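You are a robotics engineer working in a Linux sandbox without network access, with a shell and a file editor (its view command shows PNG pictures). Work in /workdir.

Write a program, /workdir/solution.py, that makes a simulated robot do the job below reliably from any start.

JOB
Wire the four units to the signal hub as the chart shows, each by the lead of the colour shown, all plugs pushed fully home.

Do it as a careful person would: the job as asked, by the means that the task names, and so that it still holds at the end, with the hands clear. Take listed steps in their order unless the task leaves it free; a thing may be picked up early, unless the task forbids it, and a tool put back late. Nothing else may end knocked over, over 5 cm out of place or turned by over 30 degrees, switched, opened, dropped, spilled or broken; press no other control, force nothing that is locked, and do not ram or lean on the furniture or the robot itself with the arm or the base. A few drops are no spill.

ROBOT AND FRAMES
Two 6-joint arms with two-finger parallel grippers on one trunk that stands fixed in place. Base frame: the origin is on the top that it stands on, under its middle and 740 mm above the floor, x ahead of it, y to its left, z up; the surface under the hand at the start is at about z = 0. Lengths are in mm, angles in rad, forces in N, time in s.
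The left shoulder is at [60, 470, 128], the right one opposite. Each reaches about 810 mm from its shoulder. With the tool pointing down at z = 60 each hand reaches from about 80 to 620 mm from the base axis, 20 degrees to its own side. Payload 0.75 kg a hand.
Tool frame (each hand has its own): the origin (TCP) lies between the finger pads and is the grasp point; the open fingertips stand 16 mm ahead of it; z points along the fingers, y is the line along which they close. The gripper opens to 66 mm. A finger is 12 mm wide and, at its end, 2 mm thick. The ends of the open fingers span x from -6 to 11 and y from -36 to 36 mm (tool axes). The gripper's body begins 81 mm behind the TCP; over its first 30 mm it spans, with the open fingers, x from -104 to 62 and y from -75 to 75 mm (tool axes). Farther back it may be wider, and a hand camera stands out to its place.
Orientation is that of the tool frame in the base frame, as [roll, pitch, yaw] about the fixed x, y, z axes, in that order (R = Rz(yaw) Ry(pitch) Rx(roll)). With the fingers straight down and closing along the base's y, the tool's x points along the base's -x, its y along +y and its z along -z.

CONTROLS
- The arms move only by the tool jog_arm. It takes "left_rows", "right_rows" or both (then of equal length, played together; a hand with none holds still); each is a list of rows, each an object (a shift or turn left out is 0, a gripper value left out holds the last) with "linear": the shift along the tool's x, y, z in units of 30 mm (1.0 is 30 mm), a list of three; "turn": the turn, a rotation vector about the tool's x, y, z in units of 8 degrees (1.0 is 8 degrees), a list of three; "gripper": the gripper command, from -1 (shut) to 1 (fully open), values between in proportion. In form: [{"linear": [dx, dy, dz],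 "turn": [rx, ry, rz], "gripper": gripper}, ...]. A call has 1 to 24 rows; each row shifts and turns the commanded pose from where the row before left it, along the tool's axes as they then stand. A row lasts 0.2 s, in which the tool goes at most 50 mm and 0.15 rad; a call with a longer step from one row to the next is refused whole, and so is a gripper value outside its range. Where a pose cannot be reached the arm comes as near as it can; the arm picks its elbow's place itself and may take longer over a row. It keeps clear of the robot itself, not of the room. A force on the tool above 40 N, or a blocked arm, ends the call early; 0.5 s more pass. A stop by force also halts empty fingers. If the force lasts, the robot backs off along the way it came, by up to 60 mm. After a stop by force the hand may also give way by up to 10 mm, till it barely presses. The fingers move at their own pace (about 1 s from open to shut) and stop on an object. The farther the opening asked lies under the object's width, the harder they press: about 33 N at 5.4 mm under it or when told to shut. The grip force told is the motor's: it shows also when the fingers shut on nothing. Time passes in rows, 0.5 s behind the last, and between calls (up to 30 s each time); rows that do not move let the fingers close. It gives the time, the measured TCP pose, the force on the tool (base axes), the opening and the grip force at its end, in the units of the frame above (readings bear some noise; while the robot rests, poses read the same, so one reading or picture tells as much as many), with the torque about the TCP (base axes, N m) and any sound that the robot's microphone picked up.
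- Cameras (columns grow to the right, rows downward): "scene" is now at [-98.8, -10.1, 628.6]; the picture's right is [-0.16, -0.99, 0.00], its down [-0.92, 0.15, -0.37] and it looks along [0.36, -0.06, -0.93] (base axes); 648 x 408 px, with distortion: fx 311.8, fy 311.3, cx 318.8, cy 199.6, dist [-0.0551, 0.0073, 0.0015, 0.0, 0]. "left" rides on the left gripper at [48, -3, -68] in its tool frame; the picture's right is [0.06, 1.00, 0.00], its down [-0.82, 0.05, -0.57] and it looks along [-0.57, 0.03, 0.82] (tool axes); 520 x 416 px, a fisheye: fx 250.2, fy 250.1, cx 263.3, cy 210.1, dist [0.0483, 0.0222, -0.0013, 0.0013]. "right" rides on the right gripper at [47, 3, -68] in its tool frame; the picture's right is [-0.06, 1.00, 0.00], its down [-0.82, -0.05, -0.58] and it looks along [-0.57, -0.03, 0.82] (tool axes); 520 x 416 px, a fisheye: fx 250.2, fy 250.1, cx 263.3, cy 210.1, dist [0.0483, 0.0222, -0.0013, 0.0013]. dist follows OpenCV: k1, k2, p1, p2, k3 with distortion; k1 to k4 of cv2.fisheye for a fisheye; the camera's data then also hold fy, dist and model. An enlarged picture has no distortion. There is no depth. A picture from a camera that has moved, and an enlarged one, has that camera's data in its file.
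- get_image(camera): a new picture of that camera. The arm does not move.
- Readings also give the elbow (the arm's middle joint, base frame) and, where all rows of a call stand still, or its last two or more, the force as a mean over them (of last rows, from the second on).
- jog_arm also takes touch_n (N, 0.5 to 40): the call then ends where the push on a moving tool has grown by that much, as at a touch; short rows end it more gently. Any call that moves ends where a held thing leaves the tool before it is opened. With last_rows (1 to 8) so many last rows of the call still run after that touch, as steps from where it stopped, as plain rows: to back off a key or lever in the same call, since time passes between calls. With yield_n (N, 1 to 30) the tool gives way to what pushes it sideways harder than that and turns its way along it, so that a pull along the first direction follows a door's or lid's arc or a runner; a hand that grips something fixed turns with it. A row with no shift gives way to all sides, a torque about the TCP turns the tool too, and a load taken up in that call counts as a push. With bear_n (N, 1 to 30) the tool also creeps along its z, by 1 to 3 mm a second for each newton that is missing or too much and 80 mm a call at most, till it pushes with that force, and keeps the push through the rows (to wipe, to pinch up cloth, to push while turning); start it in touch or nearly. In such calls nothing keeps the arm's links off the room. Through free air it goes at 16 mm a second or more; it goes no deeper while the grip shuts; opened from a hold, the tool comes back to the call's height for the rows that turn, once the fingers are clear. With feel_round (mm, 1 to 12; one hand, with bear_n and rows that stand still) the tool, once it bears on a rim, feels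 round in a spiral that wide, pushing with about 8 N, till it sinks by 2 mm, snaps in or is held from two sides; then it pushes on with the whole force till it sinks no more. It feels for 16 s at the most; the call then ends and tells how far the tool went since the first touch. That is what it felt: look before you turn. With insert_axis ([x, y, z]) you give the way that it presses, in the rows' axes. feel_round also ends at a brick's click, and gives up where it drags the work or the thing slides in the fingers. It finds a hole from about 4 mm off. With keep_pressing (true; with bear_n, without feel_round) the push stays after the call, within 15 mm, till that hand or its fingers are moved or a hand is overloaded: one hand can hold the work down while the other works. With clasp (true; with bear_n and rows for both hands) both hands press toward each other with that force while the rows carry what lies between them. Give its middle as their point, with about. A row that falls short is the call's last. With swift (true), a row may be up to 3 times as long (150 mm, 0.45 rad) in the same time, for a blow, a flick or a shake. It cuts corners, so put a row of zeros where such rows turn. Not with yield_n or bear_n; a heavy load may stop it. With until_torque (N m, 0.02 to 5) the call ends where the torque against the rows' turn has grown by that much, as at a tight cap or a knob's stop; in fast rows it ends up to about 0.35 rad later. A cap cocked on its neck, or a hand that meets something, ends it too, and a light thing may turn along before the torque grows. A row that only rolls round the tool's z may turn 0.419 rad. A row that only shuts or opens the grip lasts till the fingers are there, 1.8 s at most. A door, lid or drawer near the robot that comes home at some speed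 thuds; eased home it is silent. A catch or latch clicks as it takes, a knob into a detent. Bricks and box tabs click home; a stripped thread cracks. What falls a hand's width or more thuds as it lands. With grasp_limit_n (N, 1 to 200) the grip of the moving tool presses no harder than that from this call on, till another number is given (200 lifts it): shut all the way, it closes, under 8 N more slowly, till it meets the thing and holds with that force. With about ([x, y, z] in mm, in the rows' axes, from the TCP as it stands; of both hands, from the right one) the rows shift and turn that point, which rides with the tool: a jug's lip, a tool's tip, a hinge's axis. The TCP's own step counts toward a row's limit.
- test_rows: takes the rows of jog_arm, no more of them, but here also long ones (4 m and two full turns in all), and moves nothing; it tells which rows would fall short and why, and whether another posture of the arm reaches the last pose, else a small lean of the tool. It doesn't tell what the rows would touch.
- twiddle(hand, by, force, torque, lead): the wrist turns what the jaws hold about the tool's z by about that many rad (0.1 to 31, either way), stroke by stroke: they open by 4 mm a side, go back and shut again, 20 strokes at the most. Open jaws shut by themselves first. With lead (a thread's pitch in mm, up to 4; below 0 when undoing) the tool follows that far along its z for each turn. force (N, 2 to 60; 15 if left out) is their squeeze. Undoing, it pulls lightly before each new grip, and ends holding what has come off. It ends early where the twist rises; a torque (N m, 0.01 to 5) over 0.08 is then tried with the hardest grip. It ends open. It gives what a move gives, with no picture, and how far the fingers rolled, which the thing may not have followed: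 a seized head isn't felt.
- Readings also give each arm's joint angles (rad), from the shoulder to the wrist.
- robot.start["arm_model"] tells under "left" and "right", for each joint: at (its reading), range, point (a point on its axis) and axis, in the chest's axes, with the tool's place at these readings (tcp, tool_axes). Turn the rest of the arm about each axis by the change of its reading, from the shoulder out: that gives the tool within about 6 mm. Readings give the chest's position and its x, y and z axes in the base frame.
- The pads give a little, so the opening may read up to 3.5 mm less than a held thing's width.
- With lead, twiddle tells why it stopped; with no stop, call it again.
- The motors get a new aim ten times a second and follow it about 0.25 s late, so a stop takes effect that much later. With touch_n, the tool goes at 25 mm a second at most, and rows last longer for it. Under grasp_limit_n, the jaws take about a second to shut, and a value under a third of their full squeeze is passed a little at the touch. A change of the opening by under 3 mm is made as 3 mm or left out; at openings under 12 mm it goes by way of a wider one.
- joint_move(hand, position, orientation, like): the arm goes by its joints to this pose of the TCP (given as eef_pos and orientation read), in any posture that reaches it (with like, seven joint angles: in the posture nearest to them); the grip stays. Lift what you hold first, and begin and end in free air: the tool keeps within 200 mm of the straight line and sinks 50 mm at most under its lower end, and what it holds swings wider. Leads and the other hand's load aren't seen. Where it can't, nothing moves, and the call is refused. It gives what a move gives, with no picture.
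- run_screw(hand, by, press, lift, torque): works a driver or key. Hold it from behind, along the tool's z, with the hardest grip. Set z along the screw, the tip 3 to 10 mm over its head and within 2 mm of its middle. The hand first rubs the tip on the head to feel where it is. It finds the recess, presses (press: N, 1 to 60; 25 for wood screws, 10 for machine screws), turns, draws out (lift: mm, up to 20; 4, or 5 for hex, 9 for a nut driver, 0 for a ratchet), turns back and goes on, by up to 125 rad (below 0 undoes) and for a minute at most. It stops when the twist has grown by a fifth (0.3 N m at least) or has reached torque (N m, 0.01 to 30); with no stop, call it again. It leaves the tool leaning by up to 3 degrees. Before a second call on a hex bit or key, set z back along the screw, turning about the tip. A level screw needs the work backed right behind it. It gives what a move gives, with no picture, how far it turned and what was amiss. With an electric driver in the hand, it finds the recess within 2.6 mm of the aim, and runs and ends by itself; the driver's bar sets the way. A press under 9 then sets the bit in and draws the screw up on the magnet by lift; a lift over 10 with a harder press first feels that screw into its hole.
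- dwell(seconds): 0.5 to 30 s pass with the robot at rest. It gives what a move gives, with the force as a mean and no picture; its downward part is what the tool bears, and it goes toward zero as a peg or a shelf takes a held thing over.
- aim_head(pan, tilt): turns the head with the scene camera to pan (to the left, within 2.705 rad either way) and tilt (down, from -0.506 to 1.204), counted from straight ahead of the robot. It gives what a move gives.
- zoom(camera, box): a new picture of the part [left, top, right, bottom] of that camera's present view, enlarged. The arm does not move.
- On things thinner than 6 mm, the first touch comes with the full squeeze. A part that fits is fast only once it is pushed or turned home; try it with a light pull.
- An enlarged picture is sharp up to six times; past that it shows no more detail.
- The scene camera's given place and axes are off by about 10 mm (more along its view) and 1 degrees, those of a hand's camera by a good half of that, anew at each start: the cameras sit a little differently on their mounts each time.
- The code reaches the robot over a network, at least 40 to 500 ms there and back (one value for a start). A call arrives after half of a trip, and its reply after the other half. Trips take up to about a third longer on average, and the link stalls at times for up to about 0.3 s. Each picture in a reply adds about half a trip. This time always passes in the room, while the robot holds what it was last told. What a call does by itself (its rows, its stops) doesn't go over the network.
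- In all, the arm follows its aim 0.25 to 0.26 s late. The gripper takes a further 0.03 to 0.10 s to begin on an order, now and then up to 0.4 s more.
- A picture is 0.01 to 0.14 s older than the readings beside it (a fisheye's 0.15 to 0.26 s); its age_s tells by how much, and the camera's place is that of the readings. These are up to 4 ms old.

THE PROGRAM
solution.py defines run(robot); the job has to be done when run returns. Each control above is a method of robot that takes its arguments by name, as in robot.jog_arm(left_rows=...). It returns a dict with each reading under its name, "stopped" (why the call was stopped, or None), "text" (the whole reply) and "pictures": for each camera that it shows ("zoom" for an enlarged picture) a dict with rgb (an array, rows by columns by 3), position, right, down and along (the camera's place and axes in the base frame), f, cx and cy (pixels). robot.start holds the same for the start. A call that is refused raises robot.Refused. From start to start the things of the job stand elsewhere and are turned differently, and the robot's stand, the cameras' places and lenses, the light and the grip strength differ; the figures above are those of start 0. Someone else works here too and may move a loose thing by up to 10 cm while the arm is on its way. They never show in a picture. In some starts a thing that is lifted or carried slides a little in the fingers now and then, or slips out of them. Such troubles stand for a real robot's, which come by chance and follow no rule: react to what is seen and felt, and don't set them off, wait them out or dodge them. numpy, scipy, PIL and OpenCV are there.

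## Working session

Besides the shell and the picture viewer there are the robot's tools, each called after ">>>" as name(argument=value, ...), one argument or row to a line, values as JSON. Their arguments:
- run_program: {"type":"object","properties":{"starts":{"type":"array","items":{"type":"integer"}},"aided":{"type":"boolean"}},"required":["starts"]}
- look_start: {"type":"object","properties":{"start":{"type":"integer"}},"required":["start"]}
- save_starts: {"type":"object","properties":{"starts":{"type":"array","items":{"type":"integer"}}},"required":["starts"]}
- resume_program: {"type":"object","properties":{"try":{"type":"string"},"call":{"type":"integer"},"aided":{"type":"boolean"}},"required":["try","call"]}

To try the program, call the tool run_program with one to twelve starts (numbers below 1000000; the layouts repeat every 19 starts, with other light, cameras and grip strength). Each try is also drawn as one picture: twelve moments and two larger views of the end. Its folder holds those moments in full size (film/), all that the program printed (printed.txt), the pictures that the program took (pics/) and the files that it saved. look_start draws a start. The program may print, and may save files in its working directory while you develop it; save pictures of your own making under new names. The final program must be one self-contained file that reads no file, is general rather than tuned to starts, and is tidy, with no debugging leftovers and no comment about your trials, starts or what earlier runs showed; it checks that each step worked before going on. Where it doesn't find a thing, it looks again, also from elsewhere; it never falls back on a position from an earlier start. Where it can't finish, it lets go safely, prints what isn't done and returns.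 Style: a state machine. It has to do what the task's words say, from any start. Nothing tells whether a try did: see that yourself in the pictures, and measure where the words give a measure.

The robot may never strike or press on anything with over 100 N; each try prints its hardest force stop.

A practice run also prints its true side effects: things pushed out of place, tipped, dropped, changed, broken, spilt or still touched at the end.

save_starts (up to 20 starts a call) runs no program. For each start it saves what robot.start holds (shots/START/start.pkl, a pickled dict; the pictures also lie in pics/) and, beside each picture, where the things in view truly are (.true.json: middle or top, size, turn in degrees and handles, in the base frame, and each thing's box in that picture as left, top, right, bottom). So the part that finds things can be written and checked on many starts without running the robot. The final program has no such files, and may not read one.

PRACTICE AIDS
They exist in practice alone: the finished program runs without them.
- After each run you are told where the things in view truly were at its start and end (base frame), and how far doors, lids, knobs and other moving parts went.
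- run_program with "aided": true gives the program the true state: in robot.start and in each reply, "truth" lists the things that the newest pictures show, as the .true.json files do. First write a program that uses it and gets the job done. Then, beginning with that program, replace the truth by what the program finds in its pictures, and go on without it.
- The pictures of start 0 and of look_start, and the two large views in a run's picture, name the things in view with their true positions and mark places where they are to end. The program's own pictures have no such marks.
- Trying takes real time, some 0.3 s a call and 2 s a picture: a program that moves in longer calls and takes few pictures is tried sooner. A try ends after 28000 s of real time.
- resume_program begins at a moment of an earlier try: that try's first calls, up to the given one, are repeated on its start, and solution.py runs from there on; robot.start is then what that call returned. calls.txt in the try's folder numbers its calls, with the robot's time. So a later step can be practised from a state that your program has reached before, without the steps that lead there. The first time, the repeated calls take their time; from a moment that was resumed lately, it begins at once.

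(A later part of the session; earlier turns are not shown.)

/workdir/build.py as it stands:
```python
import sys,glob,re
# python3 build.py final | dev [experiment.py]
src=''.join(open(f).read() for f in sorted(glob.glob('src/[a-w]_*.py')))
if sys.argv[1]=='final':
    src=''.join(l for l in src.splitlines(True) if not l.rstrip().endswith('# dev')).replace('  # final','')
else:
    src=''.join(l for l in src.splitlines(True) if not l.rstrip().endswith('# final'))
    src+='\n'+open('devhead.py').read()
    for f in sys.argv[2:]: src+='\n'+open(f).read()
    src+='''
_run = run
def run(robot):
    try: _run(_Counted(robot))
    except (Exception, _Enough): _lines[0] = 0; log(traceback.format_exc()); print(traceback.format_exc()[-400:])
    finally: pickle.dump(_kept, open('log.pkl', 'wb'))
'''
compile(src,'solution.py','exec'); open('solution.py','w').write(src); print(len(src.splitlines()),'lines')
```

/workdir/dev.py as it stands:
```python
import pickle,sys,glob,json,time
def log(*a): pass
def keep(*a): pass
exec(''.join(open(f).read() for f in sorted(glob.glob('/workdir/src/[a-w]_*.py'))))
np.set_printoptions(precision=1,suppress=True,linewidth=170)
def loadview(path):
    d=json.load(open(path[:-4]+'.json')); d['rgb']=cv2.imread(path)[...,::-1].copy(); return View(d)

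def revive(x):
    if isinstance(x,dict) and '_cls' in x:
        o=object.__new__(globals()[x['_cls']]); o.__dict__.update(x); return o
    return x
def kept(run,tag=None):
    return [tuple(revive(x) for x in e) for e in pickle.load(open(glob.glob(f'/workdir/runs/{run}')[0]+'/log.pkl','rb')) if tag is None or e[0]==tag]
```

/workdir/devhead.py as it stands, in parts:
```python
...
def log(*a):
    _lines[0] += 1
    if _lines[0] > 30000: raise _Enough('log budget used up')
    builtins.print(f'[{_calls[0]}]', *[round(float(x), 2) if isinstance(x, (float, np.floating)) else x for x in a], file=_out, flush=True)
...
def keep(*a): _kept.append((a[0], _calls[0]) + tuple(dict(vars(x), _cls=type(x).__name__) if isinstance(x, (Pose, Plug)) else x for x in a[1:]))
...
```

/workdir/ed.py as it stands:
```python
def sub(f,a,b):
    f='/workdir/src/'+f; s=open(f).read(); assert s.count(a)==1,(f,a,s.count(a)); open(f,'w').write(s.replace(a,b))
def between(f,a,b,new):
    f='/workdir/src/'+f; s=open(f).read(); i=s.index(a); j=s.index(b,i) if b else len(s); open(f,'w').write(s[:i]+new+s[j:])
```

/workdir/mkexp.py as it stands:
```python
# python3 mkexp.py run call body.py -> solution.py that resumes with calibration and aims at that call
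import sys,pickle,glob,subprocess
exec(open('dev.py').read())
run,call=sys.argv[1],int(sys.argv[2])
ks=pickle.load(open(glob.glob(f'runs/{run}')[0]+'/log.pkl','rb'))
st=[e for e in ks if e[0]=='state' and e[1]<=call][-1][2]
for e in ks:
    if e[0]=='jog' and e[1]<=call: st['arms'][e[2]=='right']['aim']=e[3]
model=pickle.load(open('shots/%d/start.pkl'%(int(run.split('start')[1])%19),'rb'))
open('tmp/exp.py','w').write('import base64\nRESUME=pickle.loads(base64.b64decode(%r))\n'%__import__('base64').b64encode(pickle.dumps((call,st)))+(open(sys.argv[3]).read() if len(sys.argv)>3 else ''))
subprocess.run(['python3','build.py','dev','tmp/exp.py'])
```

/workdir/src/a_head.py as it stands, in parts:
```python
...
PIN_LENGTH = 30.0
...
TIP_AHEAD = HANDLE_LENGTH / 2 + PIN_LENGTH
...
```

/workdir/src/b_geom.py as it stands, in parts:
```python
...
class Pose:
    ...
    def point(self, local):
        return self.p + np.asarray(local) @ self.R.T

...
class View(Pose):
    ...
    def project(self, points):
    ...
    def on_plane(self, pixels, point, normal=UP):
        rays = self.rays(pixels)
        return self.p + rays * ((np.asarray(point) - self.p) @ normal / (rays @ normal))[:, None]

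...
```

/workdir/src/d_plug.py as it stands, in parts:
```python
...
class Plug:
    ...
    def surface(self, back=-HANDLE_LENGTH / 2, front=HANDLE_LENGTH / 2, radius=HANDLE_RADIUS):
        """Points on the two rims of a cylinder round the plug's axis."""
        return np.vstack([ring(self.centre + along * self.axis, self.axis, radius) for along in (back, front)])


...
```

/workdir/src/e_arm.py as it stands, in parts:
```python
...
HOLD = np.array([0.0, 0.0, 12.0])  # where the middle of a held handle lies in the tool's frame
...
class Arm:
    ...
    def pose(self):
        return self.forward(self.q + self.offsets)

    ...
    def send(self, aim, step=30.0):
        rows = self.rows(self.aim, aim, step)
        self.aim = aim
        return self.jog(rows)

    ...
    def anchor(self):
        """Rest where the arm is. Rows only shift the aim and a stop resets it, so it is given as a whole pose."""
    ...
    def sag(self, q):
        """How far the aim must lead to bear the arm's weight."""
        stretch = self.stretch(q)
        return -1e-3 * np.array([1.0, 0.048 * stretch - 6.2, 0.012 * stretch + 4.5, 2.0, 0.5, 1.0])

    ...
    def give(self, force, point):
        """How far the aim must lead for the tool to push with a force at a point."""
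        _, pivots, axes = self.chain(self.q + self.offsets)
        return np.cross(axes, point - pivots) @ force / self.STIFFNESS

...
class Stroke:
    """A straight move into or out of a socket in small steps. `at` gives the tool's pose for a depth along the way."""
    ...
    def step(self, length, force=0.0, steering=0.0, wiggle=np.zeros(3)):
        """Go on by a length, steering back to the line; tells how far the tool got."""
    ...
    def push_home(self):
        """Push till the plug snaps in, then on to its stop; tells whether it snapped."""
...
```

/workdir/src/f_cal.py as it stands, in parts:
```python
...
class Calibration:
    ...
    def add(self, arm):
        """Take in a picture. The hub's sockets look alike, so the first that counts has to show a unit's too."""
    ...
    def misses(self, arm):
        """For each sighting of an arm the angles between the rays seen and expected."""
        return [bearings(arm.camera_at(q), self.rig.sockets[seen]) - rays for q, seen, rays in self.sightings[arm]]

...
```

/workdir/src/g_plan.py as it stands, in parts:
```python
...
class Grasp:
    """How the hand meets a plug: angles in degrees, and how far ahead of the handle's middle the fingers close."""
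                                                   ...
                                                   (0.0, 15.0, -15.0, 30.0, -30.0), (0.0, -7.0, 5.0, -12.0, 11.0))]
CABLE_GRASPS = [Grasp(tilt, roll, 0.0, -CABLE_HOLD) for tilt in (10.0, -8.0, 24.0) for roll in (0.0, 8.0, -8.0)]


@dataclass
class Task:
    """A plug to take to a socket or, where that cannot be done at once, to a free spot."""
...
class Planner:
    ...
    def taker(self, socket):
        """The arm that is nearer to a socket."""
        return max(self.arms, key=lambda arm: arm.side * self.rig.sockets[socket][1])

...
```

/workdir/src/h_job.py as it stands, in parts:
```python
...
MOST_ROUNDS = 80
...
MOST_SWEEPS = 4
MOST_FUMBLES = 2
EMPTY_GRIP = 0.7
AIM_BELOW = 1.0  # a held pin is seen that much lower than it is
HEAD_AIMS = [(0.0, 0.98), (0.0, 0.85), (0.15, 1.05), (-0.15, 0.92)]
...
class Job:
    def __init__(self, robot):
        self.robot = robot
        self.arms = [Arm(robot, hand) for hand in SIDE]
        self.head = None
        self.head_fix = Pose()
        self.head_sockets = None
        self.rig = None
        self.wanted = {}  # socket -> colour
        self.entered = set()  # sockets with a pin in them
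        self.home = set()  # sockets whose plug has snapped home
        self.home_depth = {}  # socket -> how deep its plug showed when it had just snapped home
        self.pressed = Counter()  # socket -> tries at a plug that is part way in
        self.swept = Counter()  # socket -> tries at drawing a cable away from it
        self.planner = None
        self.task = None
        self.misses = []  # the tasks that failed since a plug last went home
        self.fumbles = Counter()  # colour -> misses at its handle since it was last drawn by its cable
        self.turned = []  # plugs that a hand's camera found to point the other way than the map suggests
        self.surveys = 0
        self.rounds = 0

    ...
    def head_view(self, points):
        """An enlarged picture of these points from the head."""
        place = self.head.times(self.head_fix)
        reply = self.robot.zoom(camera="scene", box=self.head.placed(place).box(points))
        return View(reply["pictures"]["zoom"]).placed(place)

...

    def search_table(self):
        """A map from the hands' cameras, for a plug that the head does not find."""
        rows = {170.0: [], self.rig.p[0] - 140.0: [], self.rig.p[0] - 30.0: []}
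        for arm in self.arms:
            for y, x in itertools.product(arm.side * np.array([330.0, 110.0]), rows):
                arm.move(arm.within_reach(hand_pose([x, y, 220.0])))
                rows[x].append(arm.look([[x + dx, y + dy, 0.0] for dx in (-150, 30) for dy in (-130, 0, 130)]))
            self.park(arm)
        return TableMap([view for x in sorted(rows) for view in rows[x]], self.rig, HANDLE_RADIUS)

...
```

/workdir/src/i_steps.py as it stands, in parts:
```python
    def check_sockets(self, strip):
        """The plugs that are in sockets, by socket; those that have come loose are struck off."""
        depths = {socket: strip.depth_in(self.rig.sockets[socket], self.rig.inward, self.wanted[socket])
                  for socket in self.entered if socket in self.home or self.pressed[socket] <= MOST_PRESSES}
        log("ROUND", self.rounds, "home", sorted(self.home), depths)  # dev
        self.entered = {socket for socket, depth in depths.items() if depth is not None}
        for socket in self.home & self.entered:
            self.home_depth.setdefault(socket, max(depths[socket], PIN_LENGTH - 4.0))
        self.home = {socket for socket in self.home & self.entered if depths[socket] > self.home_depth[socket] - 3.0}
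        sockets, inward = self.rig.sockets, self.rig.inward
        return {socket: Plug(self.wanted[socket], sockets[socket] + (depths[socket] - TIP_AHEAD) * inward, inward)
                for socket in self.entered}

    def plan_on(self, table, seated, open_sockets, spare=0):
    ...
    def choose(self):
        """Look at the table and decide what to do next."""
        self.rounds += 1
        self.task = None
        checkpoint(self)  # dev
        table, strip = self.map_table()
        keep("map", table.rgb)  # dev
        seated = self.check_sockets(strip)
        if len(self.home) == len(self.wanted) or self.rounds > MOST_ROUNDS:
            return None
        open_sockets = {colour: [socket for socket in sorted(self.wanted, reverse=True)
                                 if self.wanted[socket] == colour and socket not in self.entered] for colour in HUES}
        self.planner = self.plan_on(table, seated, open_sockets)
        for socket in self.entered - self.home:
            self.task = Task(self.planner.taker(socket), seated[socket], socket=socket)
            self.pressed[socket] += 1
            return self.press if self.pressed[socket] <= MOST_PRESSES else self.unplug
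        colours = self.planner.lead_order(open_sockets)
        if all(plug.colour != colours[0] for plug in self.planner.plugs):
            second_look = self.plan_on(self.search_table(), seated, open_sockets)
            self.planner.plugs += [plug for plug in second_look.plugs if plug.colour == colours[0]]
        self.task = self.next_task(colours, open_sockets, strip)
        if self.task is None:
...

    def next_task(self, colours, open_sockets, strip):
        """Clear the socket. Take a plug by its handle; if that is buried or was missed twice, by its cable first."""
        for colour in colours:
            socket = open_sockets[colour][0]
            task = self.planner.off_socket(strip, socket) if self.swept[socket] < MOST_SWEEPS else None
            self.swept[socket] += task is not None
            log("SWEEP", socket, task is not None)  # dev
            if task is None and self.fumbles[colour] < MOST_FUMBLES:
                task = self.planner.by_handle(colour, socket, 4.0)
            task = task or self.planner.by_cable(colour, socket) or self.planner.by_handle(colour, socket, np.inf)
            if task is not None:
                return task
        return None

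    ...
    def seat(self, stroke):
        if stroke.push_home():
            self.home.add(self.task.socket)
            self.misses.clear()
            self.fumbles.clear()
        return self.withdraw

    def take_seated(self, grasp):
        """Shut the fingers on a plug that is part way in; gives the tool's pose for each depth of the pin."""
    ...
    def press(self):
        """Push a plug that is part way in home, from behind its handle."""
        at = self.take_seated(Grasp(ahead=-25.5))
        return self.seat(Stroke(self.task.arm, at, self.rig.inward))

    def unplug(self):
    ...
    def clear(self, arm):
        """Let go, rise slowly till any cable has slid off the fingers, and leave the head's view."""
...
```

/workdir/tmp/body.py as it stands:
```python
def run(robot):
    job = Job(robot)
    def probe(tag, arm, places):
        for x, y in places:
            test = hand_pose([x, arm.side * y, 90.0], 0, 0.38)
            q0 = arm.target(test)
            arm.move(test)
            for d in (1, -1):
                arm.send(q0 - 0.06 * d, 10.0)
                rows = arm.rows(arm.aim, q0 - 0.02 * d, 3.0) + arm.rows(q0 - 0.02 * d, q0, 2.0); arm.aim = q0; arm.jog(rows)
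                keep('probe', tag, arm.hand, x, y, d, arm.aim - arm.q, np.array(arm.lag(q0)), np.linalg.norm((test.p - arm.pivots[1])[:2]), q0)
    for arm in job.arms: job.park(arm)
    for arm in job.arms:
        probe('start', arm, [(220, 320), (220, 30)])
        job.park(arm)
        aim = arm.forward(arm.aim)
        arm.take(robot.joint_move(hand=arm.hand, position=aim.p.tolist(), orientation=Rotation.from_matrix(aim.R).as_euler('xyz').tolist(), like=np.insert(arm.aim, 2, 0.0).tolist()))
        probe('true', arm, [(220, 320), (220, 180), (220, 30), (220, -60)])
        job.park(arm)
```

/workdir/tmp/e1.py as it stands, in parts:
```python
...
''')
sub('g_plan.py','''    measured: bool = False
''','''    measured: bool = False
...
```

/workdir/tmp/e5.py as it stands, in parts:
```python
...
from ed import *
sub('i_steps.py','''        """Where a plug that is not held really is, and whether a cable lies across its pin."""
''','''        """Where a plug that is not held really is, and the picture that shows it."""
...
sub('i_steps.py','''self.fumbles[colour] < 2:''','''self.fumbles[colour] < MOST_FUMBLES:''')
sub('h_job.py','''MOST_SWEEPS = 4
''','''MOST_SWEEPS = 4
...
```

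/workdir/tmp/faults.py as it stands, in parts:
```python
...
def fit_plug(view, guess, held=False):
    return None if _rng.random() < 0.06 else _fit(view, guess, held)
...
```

```bash
cd /workdir; cp -r src src_bak10; python3 - <<'E'
from ed import *
sub('h_job','''MOST_FUMBLES = 2
''','''MOST_FUMBLES = 2
MOST_GAP = 0.5  # between the handle of a plug that is home and the face of its box
''')
sub('h_job','''        self.swept = Counter()''','''        self.tightened = Counter()  # socket -> tries at a plug that has been drawn out a little
        self.swept = Counter()''')
sub('h_job','''    def search_table(self):''','''    def plug_in(self, socket, depth):
        """The plug that belongs in a socket, with its pin that deep."""
        inward = self.rig.inward
        return Plug(self.wanted[socket], self.rig.sockets[socket] + (depth - TIP_AHEAD) * inward, inward)

    def measure_gaps(self):
        """For each plug that the head can make out, how much farther it stands out than most of them."""
        gaps = {}
        for socket in self.wanted:
            home = self.plug_in(socket, PIN_LENGTH)
            view = self.head_view(home.surface(-40.0, 30.0, 20.0))
            keep("gap", view, home, socket)  # dev
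            plug = fit_plug(view, home)
            if plug is not None:
                gaps[socket] = (home.centre - view.on_plane(view.project(plug.centre), home.centre)[0]) @ home.axis
        log("GAPS", [round(float(gaps.get(s, np.nan)), 2) for s in (4, 5, 0, 1, 2, 3, 6, 7)])  # dev
        return {socket: gap - np.median(list(gaps.values())) for socket, gap in gaps.items()}

    def search_table(self):''')
sub('i_steps','''        sockets, inward = self.rig.sockets, self.rig.inward
        return {socket: Plug(self.wanted[socket], sockets[socket] + (depths[socket] - TIP_AHEAD) * inward, inward)
                for socket in self.entered}
''','''        for socket in self.home:
            self.pressed[socket] = 0
        return {socket: self.plug_in(socket, depths[socket]) for socket in self.entered}
''')
sub('i_steps','''        if len(self.home) == len(self.wanted) or self.rounds > MOST_ROUNDS:
            return None
''','''        if self.rounds > MOST_ROUNDS:
            return None
''')
sub('i_steps','''        for socket in self.entered - self.home:
''','''        if len(self.home) == len(self.wanted):
            return self.inspect
        for socket in self.entered - self.home:
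''')
sub('i_steps','''    def next_task(self, colours''','''    def inspect(self):
        """Look closely for a plug that a tug at its cable has drawn out a little; the job is done if there is none."""
        for socket, gap in self.measure_gaps().items():
            if gap > MOST_GAP * (1 + self.tightened[socket]):
                self.tightened[socket] += 1
                self.task = Task(self.planner.taker(socket), self.plug_in(socket, PIN_LENGTH - gap), socket=socket)
                return self.tighten
        return None

    def next_task(self, colours''')
sub('i_steps','''        if stroke.push_home():
            self.home.add(self.task.socket)
            self.misses.clear()
            self.fumbles.clear()
        return self.withdraw
''','''        """Push the plug home. One that has been home before may give no snap, so the next look judges it."""
        snapped = stroke.push_home()
        if snapped or self.task.socket in self.home_depth:
            self.home.add(self.task.socket)
        if snapped:
            self.misses.clear()
            self.fumbles.clear()
        return self.withdraw
''')
sub('i_steps','''        at = self.take_seated(Grasp(ahead=-25.5))
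        return self.seat(Stroke(self.task.arm, at, self.rig.inward))
''','''        return self.seat(Stroke(self.task.arm, self.take_seated(BOOT_GRASP), self.rig.inward))

    def tighten(self):
        """Push a plug that is still latched back to its stop."""
        stroke = Stroke(self.task.arm, self.take_seated(BOOT_GRASP), self.rig.inward)
        for force in (5.0, 10.0, 15.0, 18.0, 18.0):
            if not self.task.arm.reply["stopped"]:
                stroke.step(2.0, force)
        self.task.arm.anchor()
        return self.withdraw
''')
sub('g_plan','''for roll in (0.0, 8.0, -8.0)]
''','''for roll in (0.0, 8.0, -8.0)]
BOOT_GRASP = Grasp(ahead=-25.5)
''')
E
cat > tmp/faults3.py <<'E'
_ph = Stroke.push_home
_rng = np.random.default_rng(int(time.time() * 1000) % 100000)
_pulled = []
def _push_home(self):
    ok = _ph(self)
    arm = self.arm
    if ok and len(_pulled) < 3 and _rng.random() < 0.4:
        F = _rng.choice([12.0, 13.0, 14.0, 16.0]); _pulled.append(F)
        p0 = arm.pose
        for share in (0.35, 0.7, 1.0):
            q = arm.q.copy()
            arm.send(q + arm.sag(q) + arm.give(-share * F * self.way, arm.pose.point(HOLD)), 6.0)
        arm.anchor()
        log('FAULT pulled', F, (arm.pose.p - p0.p) @ self.way)
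    return ok
Stroke.push_home = _push_home
E
python3 mkexp.py 047_start88 846
```

```text
1912 linesTraceback (most recent call last):
  File "<stdin>", line 2, in <module>
  File "/workdir/ed.py", line 2, in sub
    f='/workdir/src/'+f; s=open(f).read(); assert s.count(a)==1,(f,a,s.count(a)); open(f,'w').write(s.replace(a,b))
                           ~~~~^^^
FileNotFoundError: [Errno 2] No such file or directory: '/workdir/src/h_job'
```

>>> resume_program(
  try="047_start88",
  call=846,
)

```text
start 88: the program ran to its end; ended at 1153 s after 8 calls; force stops 0; side effects: none; picture: runs/054_start88/film.png
truly, at the start (base frame, mm): yellow jack lead middle [205.0, -271.0, 3.0]; yellow jack plug middle [142.0, -123.0, 8.0], turned 26.0 degrees; yellow jack plug middle [185.0, -112.0, 8.0], turned 21.0 degrees; red jack lead middle [153.0, 233.0, 3.0]; red jack plug middle [103.0, 80.0, 8.0], turned 166.0 degrees; red jack plug middle [147.0, 72.0, 8.0], turned -6.0 degrees; blue jack lead middle [296.0, -347.0, 3.0]; blue jack plug middle [263.0, -194.0, 8.0], turned -170.0 degrees; blue jack plug middle [306.0, -185.0, 8.0], turned -179.0 degrees; green jack lead middle [312.0, 246.0, 3.0]; green jack plug middle [249.0, 103.0, 8.0], turned 151.0 degrees; green jack plug middle [290.0, 85.0, 8.0], turned -22.0 degrees; wiring chart middle [561.0, -58.0, 133.0], turned -90.0 degrees
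truly, at the end (base frame, mm): yellow jack lead middle [214.0, 140.0, 17.0]; yellow jack plug middle [348.0, 305.0, 34.0], turned -89.0 degrees; yellow jack plug middle [348.0, -7.0, 34.0], turned 95.0 degrees; red jack lead middle [205.0, 29.0, 15.0]; red jack plug middle [348.0, -99.0, 34.0], turned -107.0 degrees; red jack plug middle [348.0, 175.0, 34.0], turned 91.0 degrees; blue jack lead middle [216.0, -100.0, 18.0]; blue jack plug middle [348.0, -235.0, 34.0], turned 85.0 degrees; blue jack plug middle [347.0, 39.0, 34.0], turned 88.0 degrees; green jack lead middle [252.0, -157.0, 26.0]; green jack plug middle [348.0, -365.0, 34.0], turned -90.0 degrees; green jack plug middle [348.0, -53.0, 34.0], turned -91.0 degrees; output hub middle [250.0, 575.0, 25.0], turned -90.0 degrees; large bearing middle [165.0, 620.0, 5.0], turned 180.0 degrees; three-armed cover middle [371.0, 630.0, 9.0], turned -90.0 degrees; lobed disc middle [250.0, 676.0, 9.0], turned -73.0 degrees
All plugs are home.
```

```bash
cd /workdir; python3 - <<'E'
from ed import *
sub('h_job.py','''MOST_FUMBLES = 2
''','''MOST_FUMBLES = 2
MOST_GAP = 0.5  # between the handle of a plug that is home and the face of its box
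''')
sub('h_job.py','''        self.swept = Counter()''','''        self.tightened = Counter()  # socket -> tries at a plug that has been drawn out a little
        self.swept = Counter()''')
sub('h_job.py','''    def search_table(self):''','''    def plug_in(self, socket, depth):
        """The plug that belongs in a socket, with its pin that deep."""
        inward = self.rig.inward
        return Plug(self.wanted[socket], self.rig.sockets[socket] + (depth - TIP_AHEAD) * inward, inward)

    def measure_gaps(self):
        """For each plug that the head can make out, how much farther it stands out than most of them."""
        gaps = {}
        for socket in self.wanted:
            home = self.plug_in(socket, PIN_LENGTH)
            view = self.head_view(home.surface(-40.0, 30.0, 20.0))
            keep("gap", view, home, socket)  # dev
            plug = fit_plug(view, home)
            if plug is not None:
                gaps[socket] = (home.centre - view.on_plane(view.project(plug.centre), home.centre)[0]) @ home.axis
        log("GAPS", [round(float(gaps.get(s, np.nan)), 2) for s in (4, 5, 0, 1, 2, 3, 6, 7)])  # dev
        return {socket: gap - np.median(list(gaps.values())) for socket, gap in gaps.items()}

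    def search_table(self):''')
sub('i_steps.py','''        sockets, inward = self.rig.sockets, self.rig.inward
        return {socket: Plug(self.wanted[socket], sockets[socket] + (depths[socket] - TIP_AHEAD) * inward, inward)
                for socket in self.entered}
''','''        for socket in self.home:
            self.pressed[socket] = 0
        return {socket: self.plug_in(socket, depths[socket]) for socket in self.entered}
''')
sub('i_steps.py','''        if len(self.home) == len(self.wanted) or self.rounds > MOST_ROUNDS:
            return None
''','''        if self.rounds > MOST_ROUNDS:
            return None
''')
sub('i_steps.py','''        for socket in self.entered - self.home:
''','''        if len(self.home) == len(self.wanted):
            return self.inspect
        for socket in self.entered - self.home:
''')
sub('i_steps.py','''    def next_task(self, colours''','''    def inspect(self):
        """Look closely for a plug that a tug at its cable has drawn out a little; the job is done if there is none."""
        for socket, gap in self.measure_gaps().items():
            if gap > MOST_GAP * (1 + self.tightened[socket]):
                self.tightened[socket] += 1
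                self.task = Task(self.planner.taker(socket), self.plug_in(socket, PIN_LENGTH - gap), socket=socket)
                return self.tighten
        return None

    def next_task(self, colours''')
sub('i_steps.py','''        if stroke.push_home():
            self.home.add(self.task.socket)
            self.misses.clear()
            self.fumbles.clear()
        return self.withdraw
''','''        """Push the plug home. One that has been home before may give no snap, so the next look judges it."""
        snapped = stroke.push_home()
        if snapped or self.task.socket in self.home_depth:
            self.home.add(self.task.socket)
        if snapped:
            self.misses.clear()
            self.fumbles.clear()
        return self.withdraw
''')
sub('i_steps.py','''        at = self.take_seated(Grasp(ahead=-25.5))
        return self.seat(Stroke(self.task.arm, at, self.rig.inward))
''','''        return self.seat(Stroke(self.task.arm, self.take_seated(BOOT_GRASP), self.rig.inward))

    def tighten(self):
        """Push a plug that is still latched back to its stop."""
        stroke = Stroke(self.task.arm, self.take_seated(BOOT_GRASP), self.rig.inward)
        for force in (5.0, 10.0, 15.0, 18.0, 18.0):
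            if not self.task.arm.reply["stopped"]:
                stroke.step(2.0, force)
        self.task.arm.anchor()
        return self.withdraw
''')
sub('g_plan.py','''for roll in (0.0, 8.0, -8.0)]
''','''for roll in (0.0, 8.0, -8.0)]
BOOT_GRASP = Grasp(ahead=-25.5)
''')
E
python3 mkexp.py 047_start88 846
```

```text
1955 lines
```

>>> resume_program(
  try="047_start88",
  call=846,
)

```text
start 88: the program ran to its end; ended at 1202 s after 50 calls; force stops 0; side effects: none; picture: runs/055_start88/film.png
truly, at the start (base frame, mm): yellow jack lead middle [205.0, -271.0, 3.0]; yellow jack plug middle [142.0, -123.0, 8.0], turned 26.0 degrees; yellow jack plug middle [185.0, -112.0, 8.0], turned 21.0 degrees; red jack lead middle [153.0, 233.0, 3.0]; red jack plug middle [103.0, 80.0, 8.0], turned 166.0 degrees; red jack plug middle [147.0, 72.0, 8.0], turned -6.0 degrees; blue jack lead middle [296.0, -347.0, 3.0]; blue jack plug middle [263.0, -194.0, 8.0], turned -170.0 degrees; blue jack plug middle [306.0, -185.0, 8.0], turned -179.0 degrees; green jack lead middle [312.0, 246.0, 3.0]; green jack plug middle [249.0, 103.0, 8.0], turned 151.0 degrees; green jack plug middle [290.0, 85.0, 8.0], turned -22.0 degrees; wiring chart middle [561.0, -58.0, 133.0], turned -90.0 degrees
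truly, at the end (base frame, mm): yellow jack lead middle [214.0, 140.0, 17.0]; yellow jack plug middle [348.0, 305.0, 34.0], turned -89.0 degrees; yellow jack plug middle [348.0, -7.0, 34.0], turned 95.0 degrees; red jack lead middle [206.0, 29.0, 15.0]; red jack plug middle [348.0, -99.0, 34.0], turned -107.0 degrees; red jack plug middle [348.0, 175.0, 34.0], turned 91.0 degrees; blue jack lead middle [215.0, -100.0, 18.0]; blue jack plug middle [348.0, -235.0, 34.0], turned 85.0 degrees; blue jack plug middle [348.0, 39.0, 34.0], turned 87.0 degrees; green jack lead middle [252.0, -157.0, 26.0]; green jack plug middle [348.0, -365.0, 34.0], turned -90.0 degrees; green jack plug middle [348.0, -53.0, 34.0], turned -91.0 degrees; output hub middle [250.0, 575.0, 25.0], turned -90.0 degrees; large bearing middle [165.0, 620.0, 5.0], turned 180.0 degrees; three-armed cover middle [371.0, 630.0, 9.0], turned -90.0 degrees; lobed disc middle [250.0, 676.0, 9.0], turned -73.0 degrees
All plugs are home.
```

```bash
cd /workdir; grep -v "fit \|settle" runs/055_start88/out.txt | cut -c1-170 | head -50
```

```text
[846] STATE choose
[848] ROUND 15 home [0, 1, 2, 3, 4, 5, 6, 7] {0: 28.0, 1: 29.0, 2: 28.0, 3: 29.0, 4: 29.0, 5: 29.0, 6: 30.0, 7: 30.0}
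[848] STATE inspect
[856] GAPS [-0.56, -0.54, 0.15, -0.74, -0.65, -0.53, -0.6, -0.71]
[856] STATE tighten
[860] lying [343.5  37.2  32.5] -0.32 0.28 moved [ 2.7  0.4 -1.5]
[869] boot 7.0
[870] step 2.0 F5.0 32.1 [-1.1 -0.6] [-14.3  12.9   2.5]
[871] step 2.0 F10.0 32.2 [-1.3 -0.6] [-15.2   3.9   4.2]
[872] step 2.0 F15.0 32.4 [-1.6 -0.7] [-25.3  10.8   3.6]
[873] step 2.0 F18.0 32.4 [-1.6 -0.6] [-29.3  15.4   2.6]
[874] step 2.0 F18.0 32.4 [-1.6 -0.6] [-28.9  13.8   3.5]
[875] ANCHOR 2.58 [315.3  36.2  42.8] None
[875] STATE withdraw
[880] STATE choose
[882] ROUND 16 home [0, 1, 2, 3, 4, 5, 6, 7] {0: 28.5, 1: 29.0, 2: 28.0, 3: 29.0, 4: 29.0, 5: 28.5, 6: 30.0, 7: 30.0}
[882] STATE inspect
[890] GAPS [-0.56, -0.54, -0.3, -0.73, -0.65, -0.54, -0.61, -0.7]
```

```bash
cd /workdir; python3 build.py dev tmp/faults3.py
```

```text
1969 lines
```

>>> run_program(
  starts=[124,126,127,129,130,131,132,134],
)

```text
start 124: the program ran to its end; ended at 1431 s after 974 calls; force stops 0; side effects: none; picture: runs/056_start124/film.png
truly, at the start (base frame, mm): yellow jack lead middle [165.0, -159.0, 3.0]; yellow jack plug middle [165.0, 1.0, 8.0], turned 2.0 degrees; yellow jack plug middle [209.0, -5.0, 8.0], turned -3.0 degrees; red jack lead middle [267.0, 286.0, 5.0]; red jack plug middle [172.0, 157.0, 8.0], turned -28.0 degrees; red jack plug middle [209.0, 135.0, 8.0], turned -166.0 degrees; blue jack lead middle [316.0, -168.0, 3.0]; blue jack plug middle [262.0, -17.0, 8.0], turned -174.0 degrees; blue jack plug middle [305.0, -8.0, 8.0], turned 169.0 degrees; green jack lead middle [255.0, 245.0, 4.0]; green jack plug middle [312.0, 94.0, 8.0], turned -154.0 degrees; green jack plug middle [350.0, 117.0, 8.0], turned 27.0 degrees;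 wiring chart middle [616.0, 26.0, 133.0], turned -90.0 degrees
truly, at the end (base frame, mm): yellow jack lead middle [302.0, 168.0, 24.0]; yellow jack plug middle [398.0, 43.0, 34.0], turned -98.0 degrees; yellow jack plug middle [398.0, 355.0, 34.0], turned -89.0 degrees; red jack lead middle [346.0, 48.0, 16.0]; red jack plug middle [398.0, 225.0, 34.0], turned -90.0 degrees; red jack plug middle [398.0, -49.0, 34.0], turned -90.0 degrees; blue jack lead middle [267.0, -29.0, 13.0]; blue jack plug middle [398.0, 89.0, 34.0], turned 87.0 degrees; blue jack plug middle [398.0, -185.0, 34.0], turned 88.0 degrees; green jack lead middle [333.0, -124.0, 27.0]; green jack plug middle [398.0, -3.0, 34.0], turned 87.0 degrees; green jack plug middle [398.0, -315.0, 34.0], turned 92.0 degrees; output hub middle [300.0, 625.0, 25.0], turned -90.0 degrees; large bearing middle [215.0, 670.0, 5.0], turned 180.0 degrees; lobed disc middle [300.0, 726.0, 9.0], turned -73.0 degrees; three-armed cover middle [421.0, 680.0, 9.0], turned -90.0 degrees
All plugs are home.

start 126: the program ran to its end; ended at 1291 s after 822 calls; force stops 0; side effects: none; picture: runs/056_start126/film.png
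truly, at the start (base frame, mm): yellow jack lead middle [205.0, -271.0, 3.0]; yellow jack plug middle [142.0, -123.0, 8.0], turned 26.0 degrees; yellow jack plug middle [185.0, -112.0, 8.0], turned 21.0 degrees; red jack lead middle [153.0, 233.0, 3.0]; red jack plug middle [103.0, 80.0, 8.0], turned 166.0 degrees; red jack plug middle [147.0, 72.0, 8.0], turned -6.0 degrees; blue jack lead middle [296.0, -347.0, 3.0]; blue jack plug middle [263.0, -194.0, 8.0], turned -170.0 degrees; blue jack plug middle [306.0, -185.0, 8.0], turned -179.0 degrees; green jack lead middle [312.0, 246.0, 3.0]; green jack plug middle [249.0, 103.0, 8.0], turned 151.0 degrees; green jack plug middle [290.0, 85.0, 8.0], turned -22.0 degrees; wiring chart middle [561.0, -58.0, 133.0], turned -90.0 degrees
truly, at the end (base frame, mm): yellow jack lead middle [213.0, 145.0, 15.0]; yellow jack plug middle [348.0, 305.0, 34.0], turned -88.0 degrees; yellow jack plug middle [348.0, -7.0, 34.0], turned 89.0 degrees; red jack lead middle [206.0, 37.0, 15.0]; red jack plug middle [348.0, -99.0, 34.0], turned -92.0 degrees; red jack plug middle [348.0, 175.0, 34.0], turned 93.0 degrees; blue jack lead middle [232.0, -93.0, 21.0]; blue jack plug middle [348.0, -235.0, 34.0], turned 89.0 degrees; blue jack plug middle [348.0, 39.0, 34.0], turned 86.0 degrees; green jack lead middle [214.0, -196.0, 13.0]; green jack plug middle [348.0, -365.0, 34.0], turned -91.0 degrees; green jack plug middle [348.0, -53.0, 34.0], turned 93.0 degrees; output hub middle [250.0, 575.0, 25.0], turned -90.0 degrees; large bearing middle [165.0, 620.0, 5.0], turned 180.0 degrees; three-armed cover middle [371.0, 630.0, 9.0], turned -90.0 degrees; lobed disc middle [250.0, 676.0, 9.0], turned -73.0 degrees
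All plugs are home.

start 127: the program ran to its end; ended at 1051 s after 842 calls; force stops 0; side effects: none; picture: runs/056_start127/film.png
truly, at the start (base frame, mm): yellow jack lead middle [189.0, -164.0, 3.0]; yellow jack plug middle [145.0, -10.0, 8.0], turned 18.0 degrees; yellow jack plug middle [188.0, -4.0, 8.0], turned 13.0 degrees; red jack lead middle [219.0, 274.0, 3.0]; red jack plug middle [191.0, 115.0, 8.0], turned 174.0 degrees; red jack plug middle [235.0, 113.0, 8.0], turned 2.0 degrees; blue jack lead middle [329.0, -172.0, 3.0]; blue jack plug middle [247.0, -34.0, 8.0], turned -163.0 degrees; blue jack plug middle [287.0, -16.0, 8.0], turned -179.0 degrees; green jack lead middle [364.0, 316.0, 3.0]; green jack plug middle [289.0, 187.0, 8.0], turned 131.0 degrees; green jack plug middle [324.0, 159.0, 8.0], turned -37.0 degrees; wiring chart middle [615.0, -54.0, 133.0], turned -88.0 degrees
truly, at the end (base frame, mm): yellow jack lead middle [266.0, 190.0, 13.0]; yellow jack plug middle [398.0, 355.0, 34.0], turned -88.0 degrees; yellow jack plug middle [398.0, 43.0, 34.0], turned -92.0 degrees; red jack lead middle [273.0, 100.0, 17.0]; red jack plug middle [398.0, -49.0, 34.0], turned -90.0 degrees; red jack plug middle [398.0, 225.0, 34.0], turned -97.0 degrees; blue jack lead middle [258.0, -37.0, 13.0]; blue jack plug middle [398.0, 89.0, 34.0], turned 86.0 degrees; blue jack plug middle [398.0, -185.0, 34.0], turned 81.0 degrees; green jack lead middle [264.0, -164.0, 12.0]; green jack plug middle [398.0, -315.0, 34.0], turned 98.0 degrees; green jack plug middle [398.0, -3.0, 34.0], turned 113.0 degrees; output hub middle [300.0, 625.0, 25.0], turned -90.0 degrees; large bearing middle [215.0, 670.0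, 5.0], turned 180.0 degrees; lobed disc middle [300.0, 726.0, 9.0], turned -73.0 degrees; three-armed cover middle [421.0, 680.0, 9.0], turned -90.0 degrees
All plugs are home.

start 129: the program ran to its end; ended at 962 s after 777 calls; force stops 0; side effects: none; picture: runs/056_start129/film.png
truly, at the start (base frame, mm): yellow jack lead middle [251.0, -158.0, 3.0]; yellow jack plug middle [141.0, -41.0, 8.0], turned 154.0 degrees; yellow jack plug middle [176.0, -16.0, 8.0], turned 41.0 degrees; red jack lead middle [239.0, 288.0, 3.0]; red jack plug middle [184.0, 137.0, 8.0], turned 164.0 degrees; red jack plug middle [227.0, 127.0, 8.0], turned -8.0 degrees; blue jack lead middle [335.0, -273.0, 4.0]; blue jack plug middle [310.0, -113.0, 8.0], turned -81.0 degrees; blue jack plug middle [357.0, -114.0, 8.0], turned 173.0 degrees; green jack lead middle [362.0, 299.0, 27.0]; green jack plug middle [289.0, 162.0, 7.0], turned 160.0 degrees; green jack plug middle [332.0, 148.0, 8.0], turned -15.0 degrees; wiring chart middle [600.0, 12.0, 133.0], turned -93.0 degrees
truly, at the end (base frame, mm): yellow jack lead middle [306.0, 188.0, 16.0]; yellow jack plug middle [398.0, 355.0, 34.0], turned -90.0 degrees; yellow jack plug middle [398.0, 43.0, 34.0], turned -89.0 degrees; red jack lead middle [274.0, 99.0, 16.0]; red jack plug middle [398.0, -49.0, 34.0], turned 99.0 degrees; red jack plug middle [398.0, 225.0, 34.0], turned -98.0 degrees; blue jack lead middle [277.0, -41.0, 19.0]; blue jack plug middle [398.0, -185.0, 34.0], turned -77.0 degrees; blue jack plug middle [398.0, 89.0, 34.0], turned -88.0 degrees; green jack lead middle [291.0, -114.0, 19.0]; green jack plug middle [398.0, -315.0, 34.0], turned 91.0 degrees; green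 jack plug middle [398.0, -3.0, 34.0], turned 90.0 degrees; output hub middle [300.0, 625.0, 25.0], turned -90.0 degrees; large bearing middle [215.0, 670.0, 5.0], turned 180.0 degrees; lobed disc middle [300.0, 726.0, 9.0], turned -73.0 degrees; three-armed cover middle [421.0, 680.0, 9.0], turned -90.0 degrees
All plugs are home.

start 130: the program ran to its end; ended at 1036 s after 789 calls; force stops 0; side effects: none; picture: runs/056_start130/film.png
truly, at the start (base frame, mm): yellow jack lead middle [137.0, -175.0, 3.0]; yellow jack plug middle [107.0, -14.0, 8.0], turned 30.0 degrees; yellow jack plug middle [151.0, -19.0, 8.0], turned 10.0 degrees; red jack lead middle [224.0, 314.0, 3.0]; red jack plug middle [128.0, 185.0, 8.0], turned 147.0 degrees; red jack plug middle [166.0, 164.0, 8.0], turned -25.0 degrees; blue jack lead middle [212.0, -277.0, 3.0]; blue jack plug middle [224.0, -121.0, 8.0], turned 164.0 degrees; blue jack plug middle [266.0, -123.0, 8.0], turned -5.0 degrees; green jack lead middle [303.0, 202.0, 3.0]; green jack plug middle [256.0, 47.0, 8.0], turned 159.0 degrees; green jack plug middle [300.0, 41.0, 8.0], turned -6.0 degrees; wiring chart middle [560.0, 0.0, 133.0], turned -89.0 degrees
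truly, at the end (base frame, mm): yellow jack lead middle [270.0, 170.0, 20.0]; yellow jack plug middle [348.0, 43.0, 34.0], turned -87.0 degrees; yellow jack plug middle [348.0, 355.0, 34.0], turned -89.0 degrees; red jack lead middle [206.0, 88.0, 16.0]; red jack plug middle [348.0, -49.0, 34.0], turned -89.0 degrees; red jack plug middle [348.0, 225.0, 34.0], turned 94.0 degrees; blue jack lead middle [211.0, -50.0, 8.0]; blue jack plug middle [348.0, 89.0, 34.0], turned 88.0 degrees; blue jack plug middle [348.0, -185.0, 34.0], turned 81.0 degrees; green jack lead middle [213.0, -155.0, 14.0]; green jack plug middle [348.0, -315.0, 34.0], turned 91.0 degrees; green jack plug middle [348.0, -3.0, 34.0], turned -90.0 degrees; output hub middle [250.0, 625.0, 25.0], turned -90.0 degrees; large bearing middle [165.0, 670.0, 5.0], turned 180.0 degrees; three-armed cover middle [371.0, 680.0, 9.0], turned -90.0 degrees; lobed disc middle [250.0, 726.0, 9.0], turned -73.0 degrees
All plugs are home.

start 131: the program ran to its end; ended at 1457 s after 948 calls; force stops 1, the hardest at 40 N; side effects: none; picture: runs/056_start131/film.png
truly, at the start (base frame, mm): yellow jack lead middle [140.0, -234.0, 3.0]; yellow jack plug middle [171.0, -76.0, 8.0], turned -8.0 degrees; yellow jack plug middle [212.0, -91.0, 8.0], turned -14.0 degrees; red jack lead middle [173.0, 229.0, 4.0]; red jack plug middle [131.0, 67.0, 8.0], turned 172.0 degrees; red jack plug middle [166.0, 78.0, 8.0], turned -16.0 degrees; blue jack lead middle [318.0, -299.0, 3.0]; blue jack plug middle [291.0, -140.0, 8.0], turned 176.0 degrees; blue jack plug middle [335.0, -139.0, 8.0], turned 159.0 degrees; green jack lead middle [194.0, 245.0, 6.0]; green jack plug middle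 [225.0, 86.0, 7.0], turned 13.0 degrees; green jack plug middle [266.0, 102.0, 7.0], turned 20.0 degrees; wiring chart middle [609.0, 31.0, 133.0], turned -90.0 degrees
truly, at the end (base frame, mm): yellow jack lead middle [331.0, 134.0, 26.0]; yellow jack plug middle [398.0, 43.0, 34.0], turned -86.0 degrees; yellow jack plug middle [398.0, 354.0, 34.0], turned 91.0 degrees; red jack lead middle [303.0, 66.0, 17.0]; red jack plug middle [398.0, -49.0, 34.0], turned -91.0 degrees; red jack plug middle [398.0, 225.0, 34.0], turned -90.0 degrees; blue jack lead middle [281.0, -50.0, 12.0]; blue jack plug middle [398.0, -185.0, 34.0], turned -87.0 degrees; blue jack plug middle [398.0, 89.0, 34.0], turned -87.0 degrees; green jack lead middle [324.0, -120.0, 26.0]; green jack plug middle [398.0, -3.0, 34.0], turned -90.0 degrees; green jack plug middle [398.0, -315.0, 34.0], turned 91.0 degrees; output hub middle [300.0, 625.0, 25.0], turned -90.0 degrees; large bearing middle [215.0, 670.0, 5.0], turned 180.0 degrees; lobed disc middle [300.0, 726.0, 9.0], turned -73.0 degrees; three-armed cover middle [421.0, 680.0, 9.0], turned -90.0 degrees
All plugs are home.

start 132: the program ran to its end; ended at 1106 s after 837 calls; force stops 0; side effects: none; picture: runs/056_start132/film.png
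truly, at the start (base frame, mm): yellow jack lead middle [258.0, -169.0, 3.0]; yellow jack plug middle [143.0, -56.0, 8.0], turned 48.0 degrees; yellow jack plug middle [178.0, -29.0, 8.0], turned 43.0 degrees; red jack lead middle [272.0, 243.0, 4.0]; red jack plug middle [176.0, 114.0, 7.0], turned -29.0 degrees; red jack plug middle [213.0, 92.0, 7.0], turned -28.0 degrees; blue jack lead middle [357.0, -192.0, 3.0]; blue jack plug middle [274.0, -65.0, 8.0], turned -143.0 degrees; blue jack plug middle [308.0, -37.0, 8.0], turned -176.0 degrees; green jack lead middle [321.0, 281.0, 4.0]; green jack plug middle [274.0, 125.0, 8.0], turned -9.0 degrees; green jack plug middle [314.0, 123.0, 8.0], turned -5.0 degrees; wiring chart middle [618.0, 35.0, 133.0], turned -89.0 degrees
truly, at the end (base frame, mm): yellow jack lead middle [349.0, 191.0, 11.0]; yellow jack plug middle [398.0, 355.0, 34.0], turned -90.0 degrees; yellow jack plug middle [398.0, 43.0, 34.0], turned 90.0 degrees; red jack lead middle [318.0, 64.0, 34.0]; red jack plug middle [398.0, 225.0, 34.0], turned -91.0 degrees; red jack plug middle [398.0, -49.0, 34.0], turned -90.0 degrees; blue jack lead middle [283.0, -54.0, 12.0]; blue jack plug middle [398.0, -185.0, 34.0], turned 84.0 degrees; blue jack plug middle [398.0, 89.0, 34.0], turned 88.0 degrees; green jack lead middle [305.0, -118.0, 24.0]; green jack plug middle [398.0, -3.0, 34.0], turned -105.0 degrees; green jack plug middle [398.0, -315.0, 34.0], turned 91.0 degrees; output hub middle [300.0, 625.0, 25.0], turned -90.0 degrees; large bearing middle [215.0, 670.0, 5.0], turned 180.0 degrees; three-armed cover middle [421.0, 680.0, 9.0], turned -90.0 degrees; lobed disc middle [300.0, 726.0, 9.0], turned -73.0 degrees
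All plugs are home.

start 134: the program ran to its end; ended at 1329 s after 872 calls; force stops 0; side effects: none; picture: runs/056_start134/film.png
truly, at the start (base frame, mm): yellow jack lead middle [127.0, -172.0, 3.0]; yellow jack plug middle [179.0, -20.0, 8.0], turned -16.0 degrees; yellow jack plug middle [218.0, -40.0, 8.0], turned -21.0 degrees; red jack lead middle [207.0, 310.0, 3.0]; red jack plug middle [164.0, 154.0, 8.0], turned 169.0 degrees; red jack plug middle [208.0, 149.0, 8.0], turned -3.0 degrees; blue jack lead middle [323.0, -293.0, 3.0]; blue jack plug middle [300.0, -134.0, 8.0], turned 174.0 degrees; blue jack plug middle [344.0, -134.0, 8.0], turned 158.0 degrees; green jack lead middle [313.0, 345.0, 3.0]; green jack plug middle [330.0, 185.0, 8.0], turned -178.0 degrees; green jack plug middle [373.0, 196.0, 8.0], turned 17.0 degrees; wiring chart middle [595.0, 71.0, 133.0], turned -91.0 degrees
truly, at the end (base frame, mm): yellow jack lead middle [273.0, 179.0, 18.0]; yellow jack plug middle [398.0, 355.0, 34.0], turned 89.0 degrees; yellow jack plug middle [398.0, 43.0, 34.0], turned 88.0 degrees; red jack lead middle [262.0, 96.0, 13.0]; red jack plug middle [398.0, -49.0, 34.0], turned -92.0 degrees; red jack plug middle [398.0, 225.0, 34.0], turned 93.0 degrees; blue jack lead middle [307.0, -32.0, 18.0]; blue jack plug middle [398.0, -185.0, 34.0], turned -90.0 degrees; blue jack plug middle [398.0, 89.0, 34.0], turned 88.0 degrees; green jack lead middle [322.0, -101.0, 39.0]; green jack plug middle [398.0, -315.0, 34.0], turned -91.0 degrees; green jack plug middle [398.0, -3.0, 34.0], turned 93.0 degrees; output hub middle [300.0, 625.0, 25.0], turned -90.0 degrees; large bearing middle [215.0, 670.0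, 5.0], turned 180.0 degrees; lobed disc middle [300.0, 726.0, 9.0], turned -73.0 degrees; three-armed cover middle [421.0, 680.0, 9.0], turned -90.0 degrees
All plugs are home.
```

```bash
cd /workdir; for d in runs/056_*; do echo $d; grep -E "FAULT|GAPS|STATE (tighten|press|unplug)|SETBACK|boot" $d/out.txt | cut -c1-110 | tr '\n' ';'; echo; done
```

```text
runs/056_start124
[359] SETBACK a cable rides on the plug;[463] SETBACK the red plug does not show where it was seen;[551] SETBACK the held plug cannot be made out;[583] SETBACK the right arm was held up on its way;[599] SETBACK the fingers are 0.0 mm apart and do not hold what they should;[676] STATE press;[683] boot 6.7;[708] STATE unplug;[719] boot 13.6;[968] GAPS [-0.53, -0.4, -0.34, -0.82, -0.14, -0.6, -0.53, -0.17];
runs/056_start126
[423] FAULT pulled 14.0 -3.91;[667] SETBACK a cable lies on the plug;[745] FAULT pulled 12.0 -2.09;[760] GAPS [-0.42, -0.47, -0.21, 1.18, 3.51, -0.57, -0.55, -0.73];[760] STATE tighten;[767] boot 6.5;[788] GAPS [-0.41, -0.47, -0.21, -0.52, 3.51, -0.57, -0.55, -0.72];[788] STATE tighten;[795] boot 7.0;[816] GAPS [-0.41, -0.47, -0.22, -0.51, -0.41, -0.57, -0.55, -0.72];
runs/056_start127
[146] FAULT pulled 12.0 -0.29;[237] FAULT pulled 12.0 -3.13;[329] FAULT pulled 16.0 -1.61;[572] SETBACK the fingers are 19.4 mm apart and do not hold what they should;[749] GAPS [-0.39, -0.43, 2.66, -0.57, -0.22, -0.45, 0.14, 1.04];[749] STATE tighten;[756] boot 6.6;[777] GAPS [-0.4, -0.43, -0.37, -0.55, -0.22, -0.45, 0.14, 1.04];[777] STATE tighten;[784] boot 6.7;[805] GAPS [-0.4, -0.43, -0.38, -0.55, -0.21, -0.45, -0.32, 1.04];[805] STATE tighten;[815] boot 6.7;[836] GAPS [-0.4, -0.43, -0.38, -0.55, -0.22, -0.45, -0.32, -0.2];
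runs/056_start129
[317] FAULT pulled 13.0 -1.0;[700] FAULT pulled 16.0 -3.23;[715] GAPS [-0.47, -0.41, -0.62, 2.78, -0.64, -0.6, -0.62, 0.19];[715] STATE tighten;[722] boot 6.8;[743] GAPS [-0.46, -0.4, -0.62, -0.63, -0.63, -0.6, -0.62, 0.18];[743] STATE tighten;[750] boot 6.8;[771] GAPS [-0.45, -0.41, -0.62, -0.62, -0.62, -0.6, -0.62, -0.34];
runs/056_start130
[346] SETBACK the right arm was held up on its way;[561] FAULT pulled 14.0 -1.7;[623] FAULT pulled 13.0 -0.67;[724] GAPS [-0.38, 0.16, -0.36, 1.06, -0.51, -0.61, -0.13, -0.57];[724] STATE tighten;[733] boot 6.6;[754] GAPS [-0.37, 0.16, -0.35, -0.44, -0.51, -0.61, -0.13, -0.57];[754] STATE tighten;[762] boot 6.2;[783] GAPS [-0.37, -0.3, -0.36, -0.44, -0.51, -0.6, -0.13, -0.57];
runs/056_start131
[673] SETBACK the plug lies badly in the fingers;[676] SETBACK the right arm was held up on its way;[705] SETBACK a cable rides on the plug;[729] SETBACK the left arm was held up on its way;[760] SETBACK the right arm was held up on its way;[778] SETBACK the fingers are 0.0 mm apart and do not hold what they should;[867] FAULT pulled 16.0 -3.51;[882] GAPS [-0.09, 0.03, -0.4, 0.42, -0.5, 2.89, -0.37, -0.44];[882] STATE tighten;[889] boot 6.4;[910] GAPS [-0.09, 0.03, -0.4, -0.42, -0.51, 2.88, -0.37, -0.44];[910] STATE tighten;[921] boot 6.8;[942] GAPS [-0.09, 0.04, -0.4, -0.43, -0.5, -0.56, -0.37, -0.45];
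runs/056_start132
[238] FAULT pulled 13.0 -2.02;[326] FAULT pulled 14.0 -0.4;[352] SETBACK the fingers are 5.3 mm apart and do not hold what they should;[447] FAULT pulled 12.0 -3.43;[540] SETBACK the held plug cannot be made out;[772] GAPS [-0.79, -0.68, 1.46, -0.79, 2.57, -0.77, -0.59, -0.45];[772] STATE tighten;[780] boot 6.6;[801] GAPS [-0.8, -0.69, -0.49, -0.78, 2.56, -0.76, -0.59, -0.46];[801] STATE tighten;[810] boot 6.6;[831] GAPS [-0.79, -0.7, -0.5, -0.78, -0.57, -0.76, -0.6, -0.45];
runs/056_start134
[149] FAULT pulled 16.0 -2.86;[463] FAULT pulled 12.0 -0.59;[719] FAULT pulled 16.0 -1.59;[734] GAPS [-0.43, 0.14, -0.39, 1.11, -0.28, -0.45, 2.33, -0.49];[734] STATE tighten;[745] boot 6.1;[766] GAPS [-0.42, 0.14, -0.39, 1.07, -0.05, -0.42, 2.41, -0.46];[766] STATE tighten;[780] boot 6.7;[801] GAPS [-0.42, 0.15, -0.39, -0.4, -0.09, -0.42, 2.4, -0.43];[801] STATE tighten;[812] boot 6.7;[833] GAPS [-0.42, -0.34, -0.39, -0.4, -0.1, -0.43, 2.4, -0.44];[833] STATE tighten;[845] boot 7.0;[866] GAPS [-0.42, -0.35, -0.39, -0.41, -0.11, -0.42, -0.58, -0.44];
```

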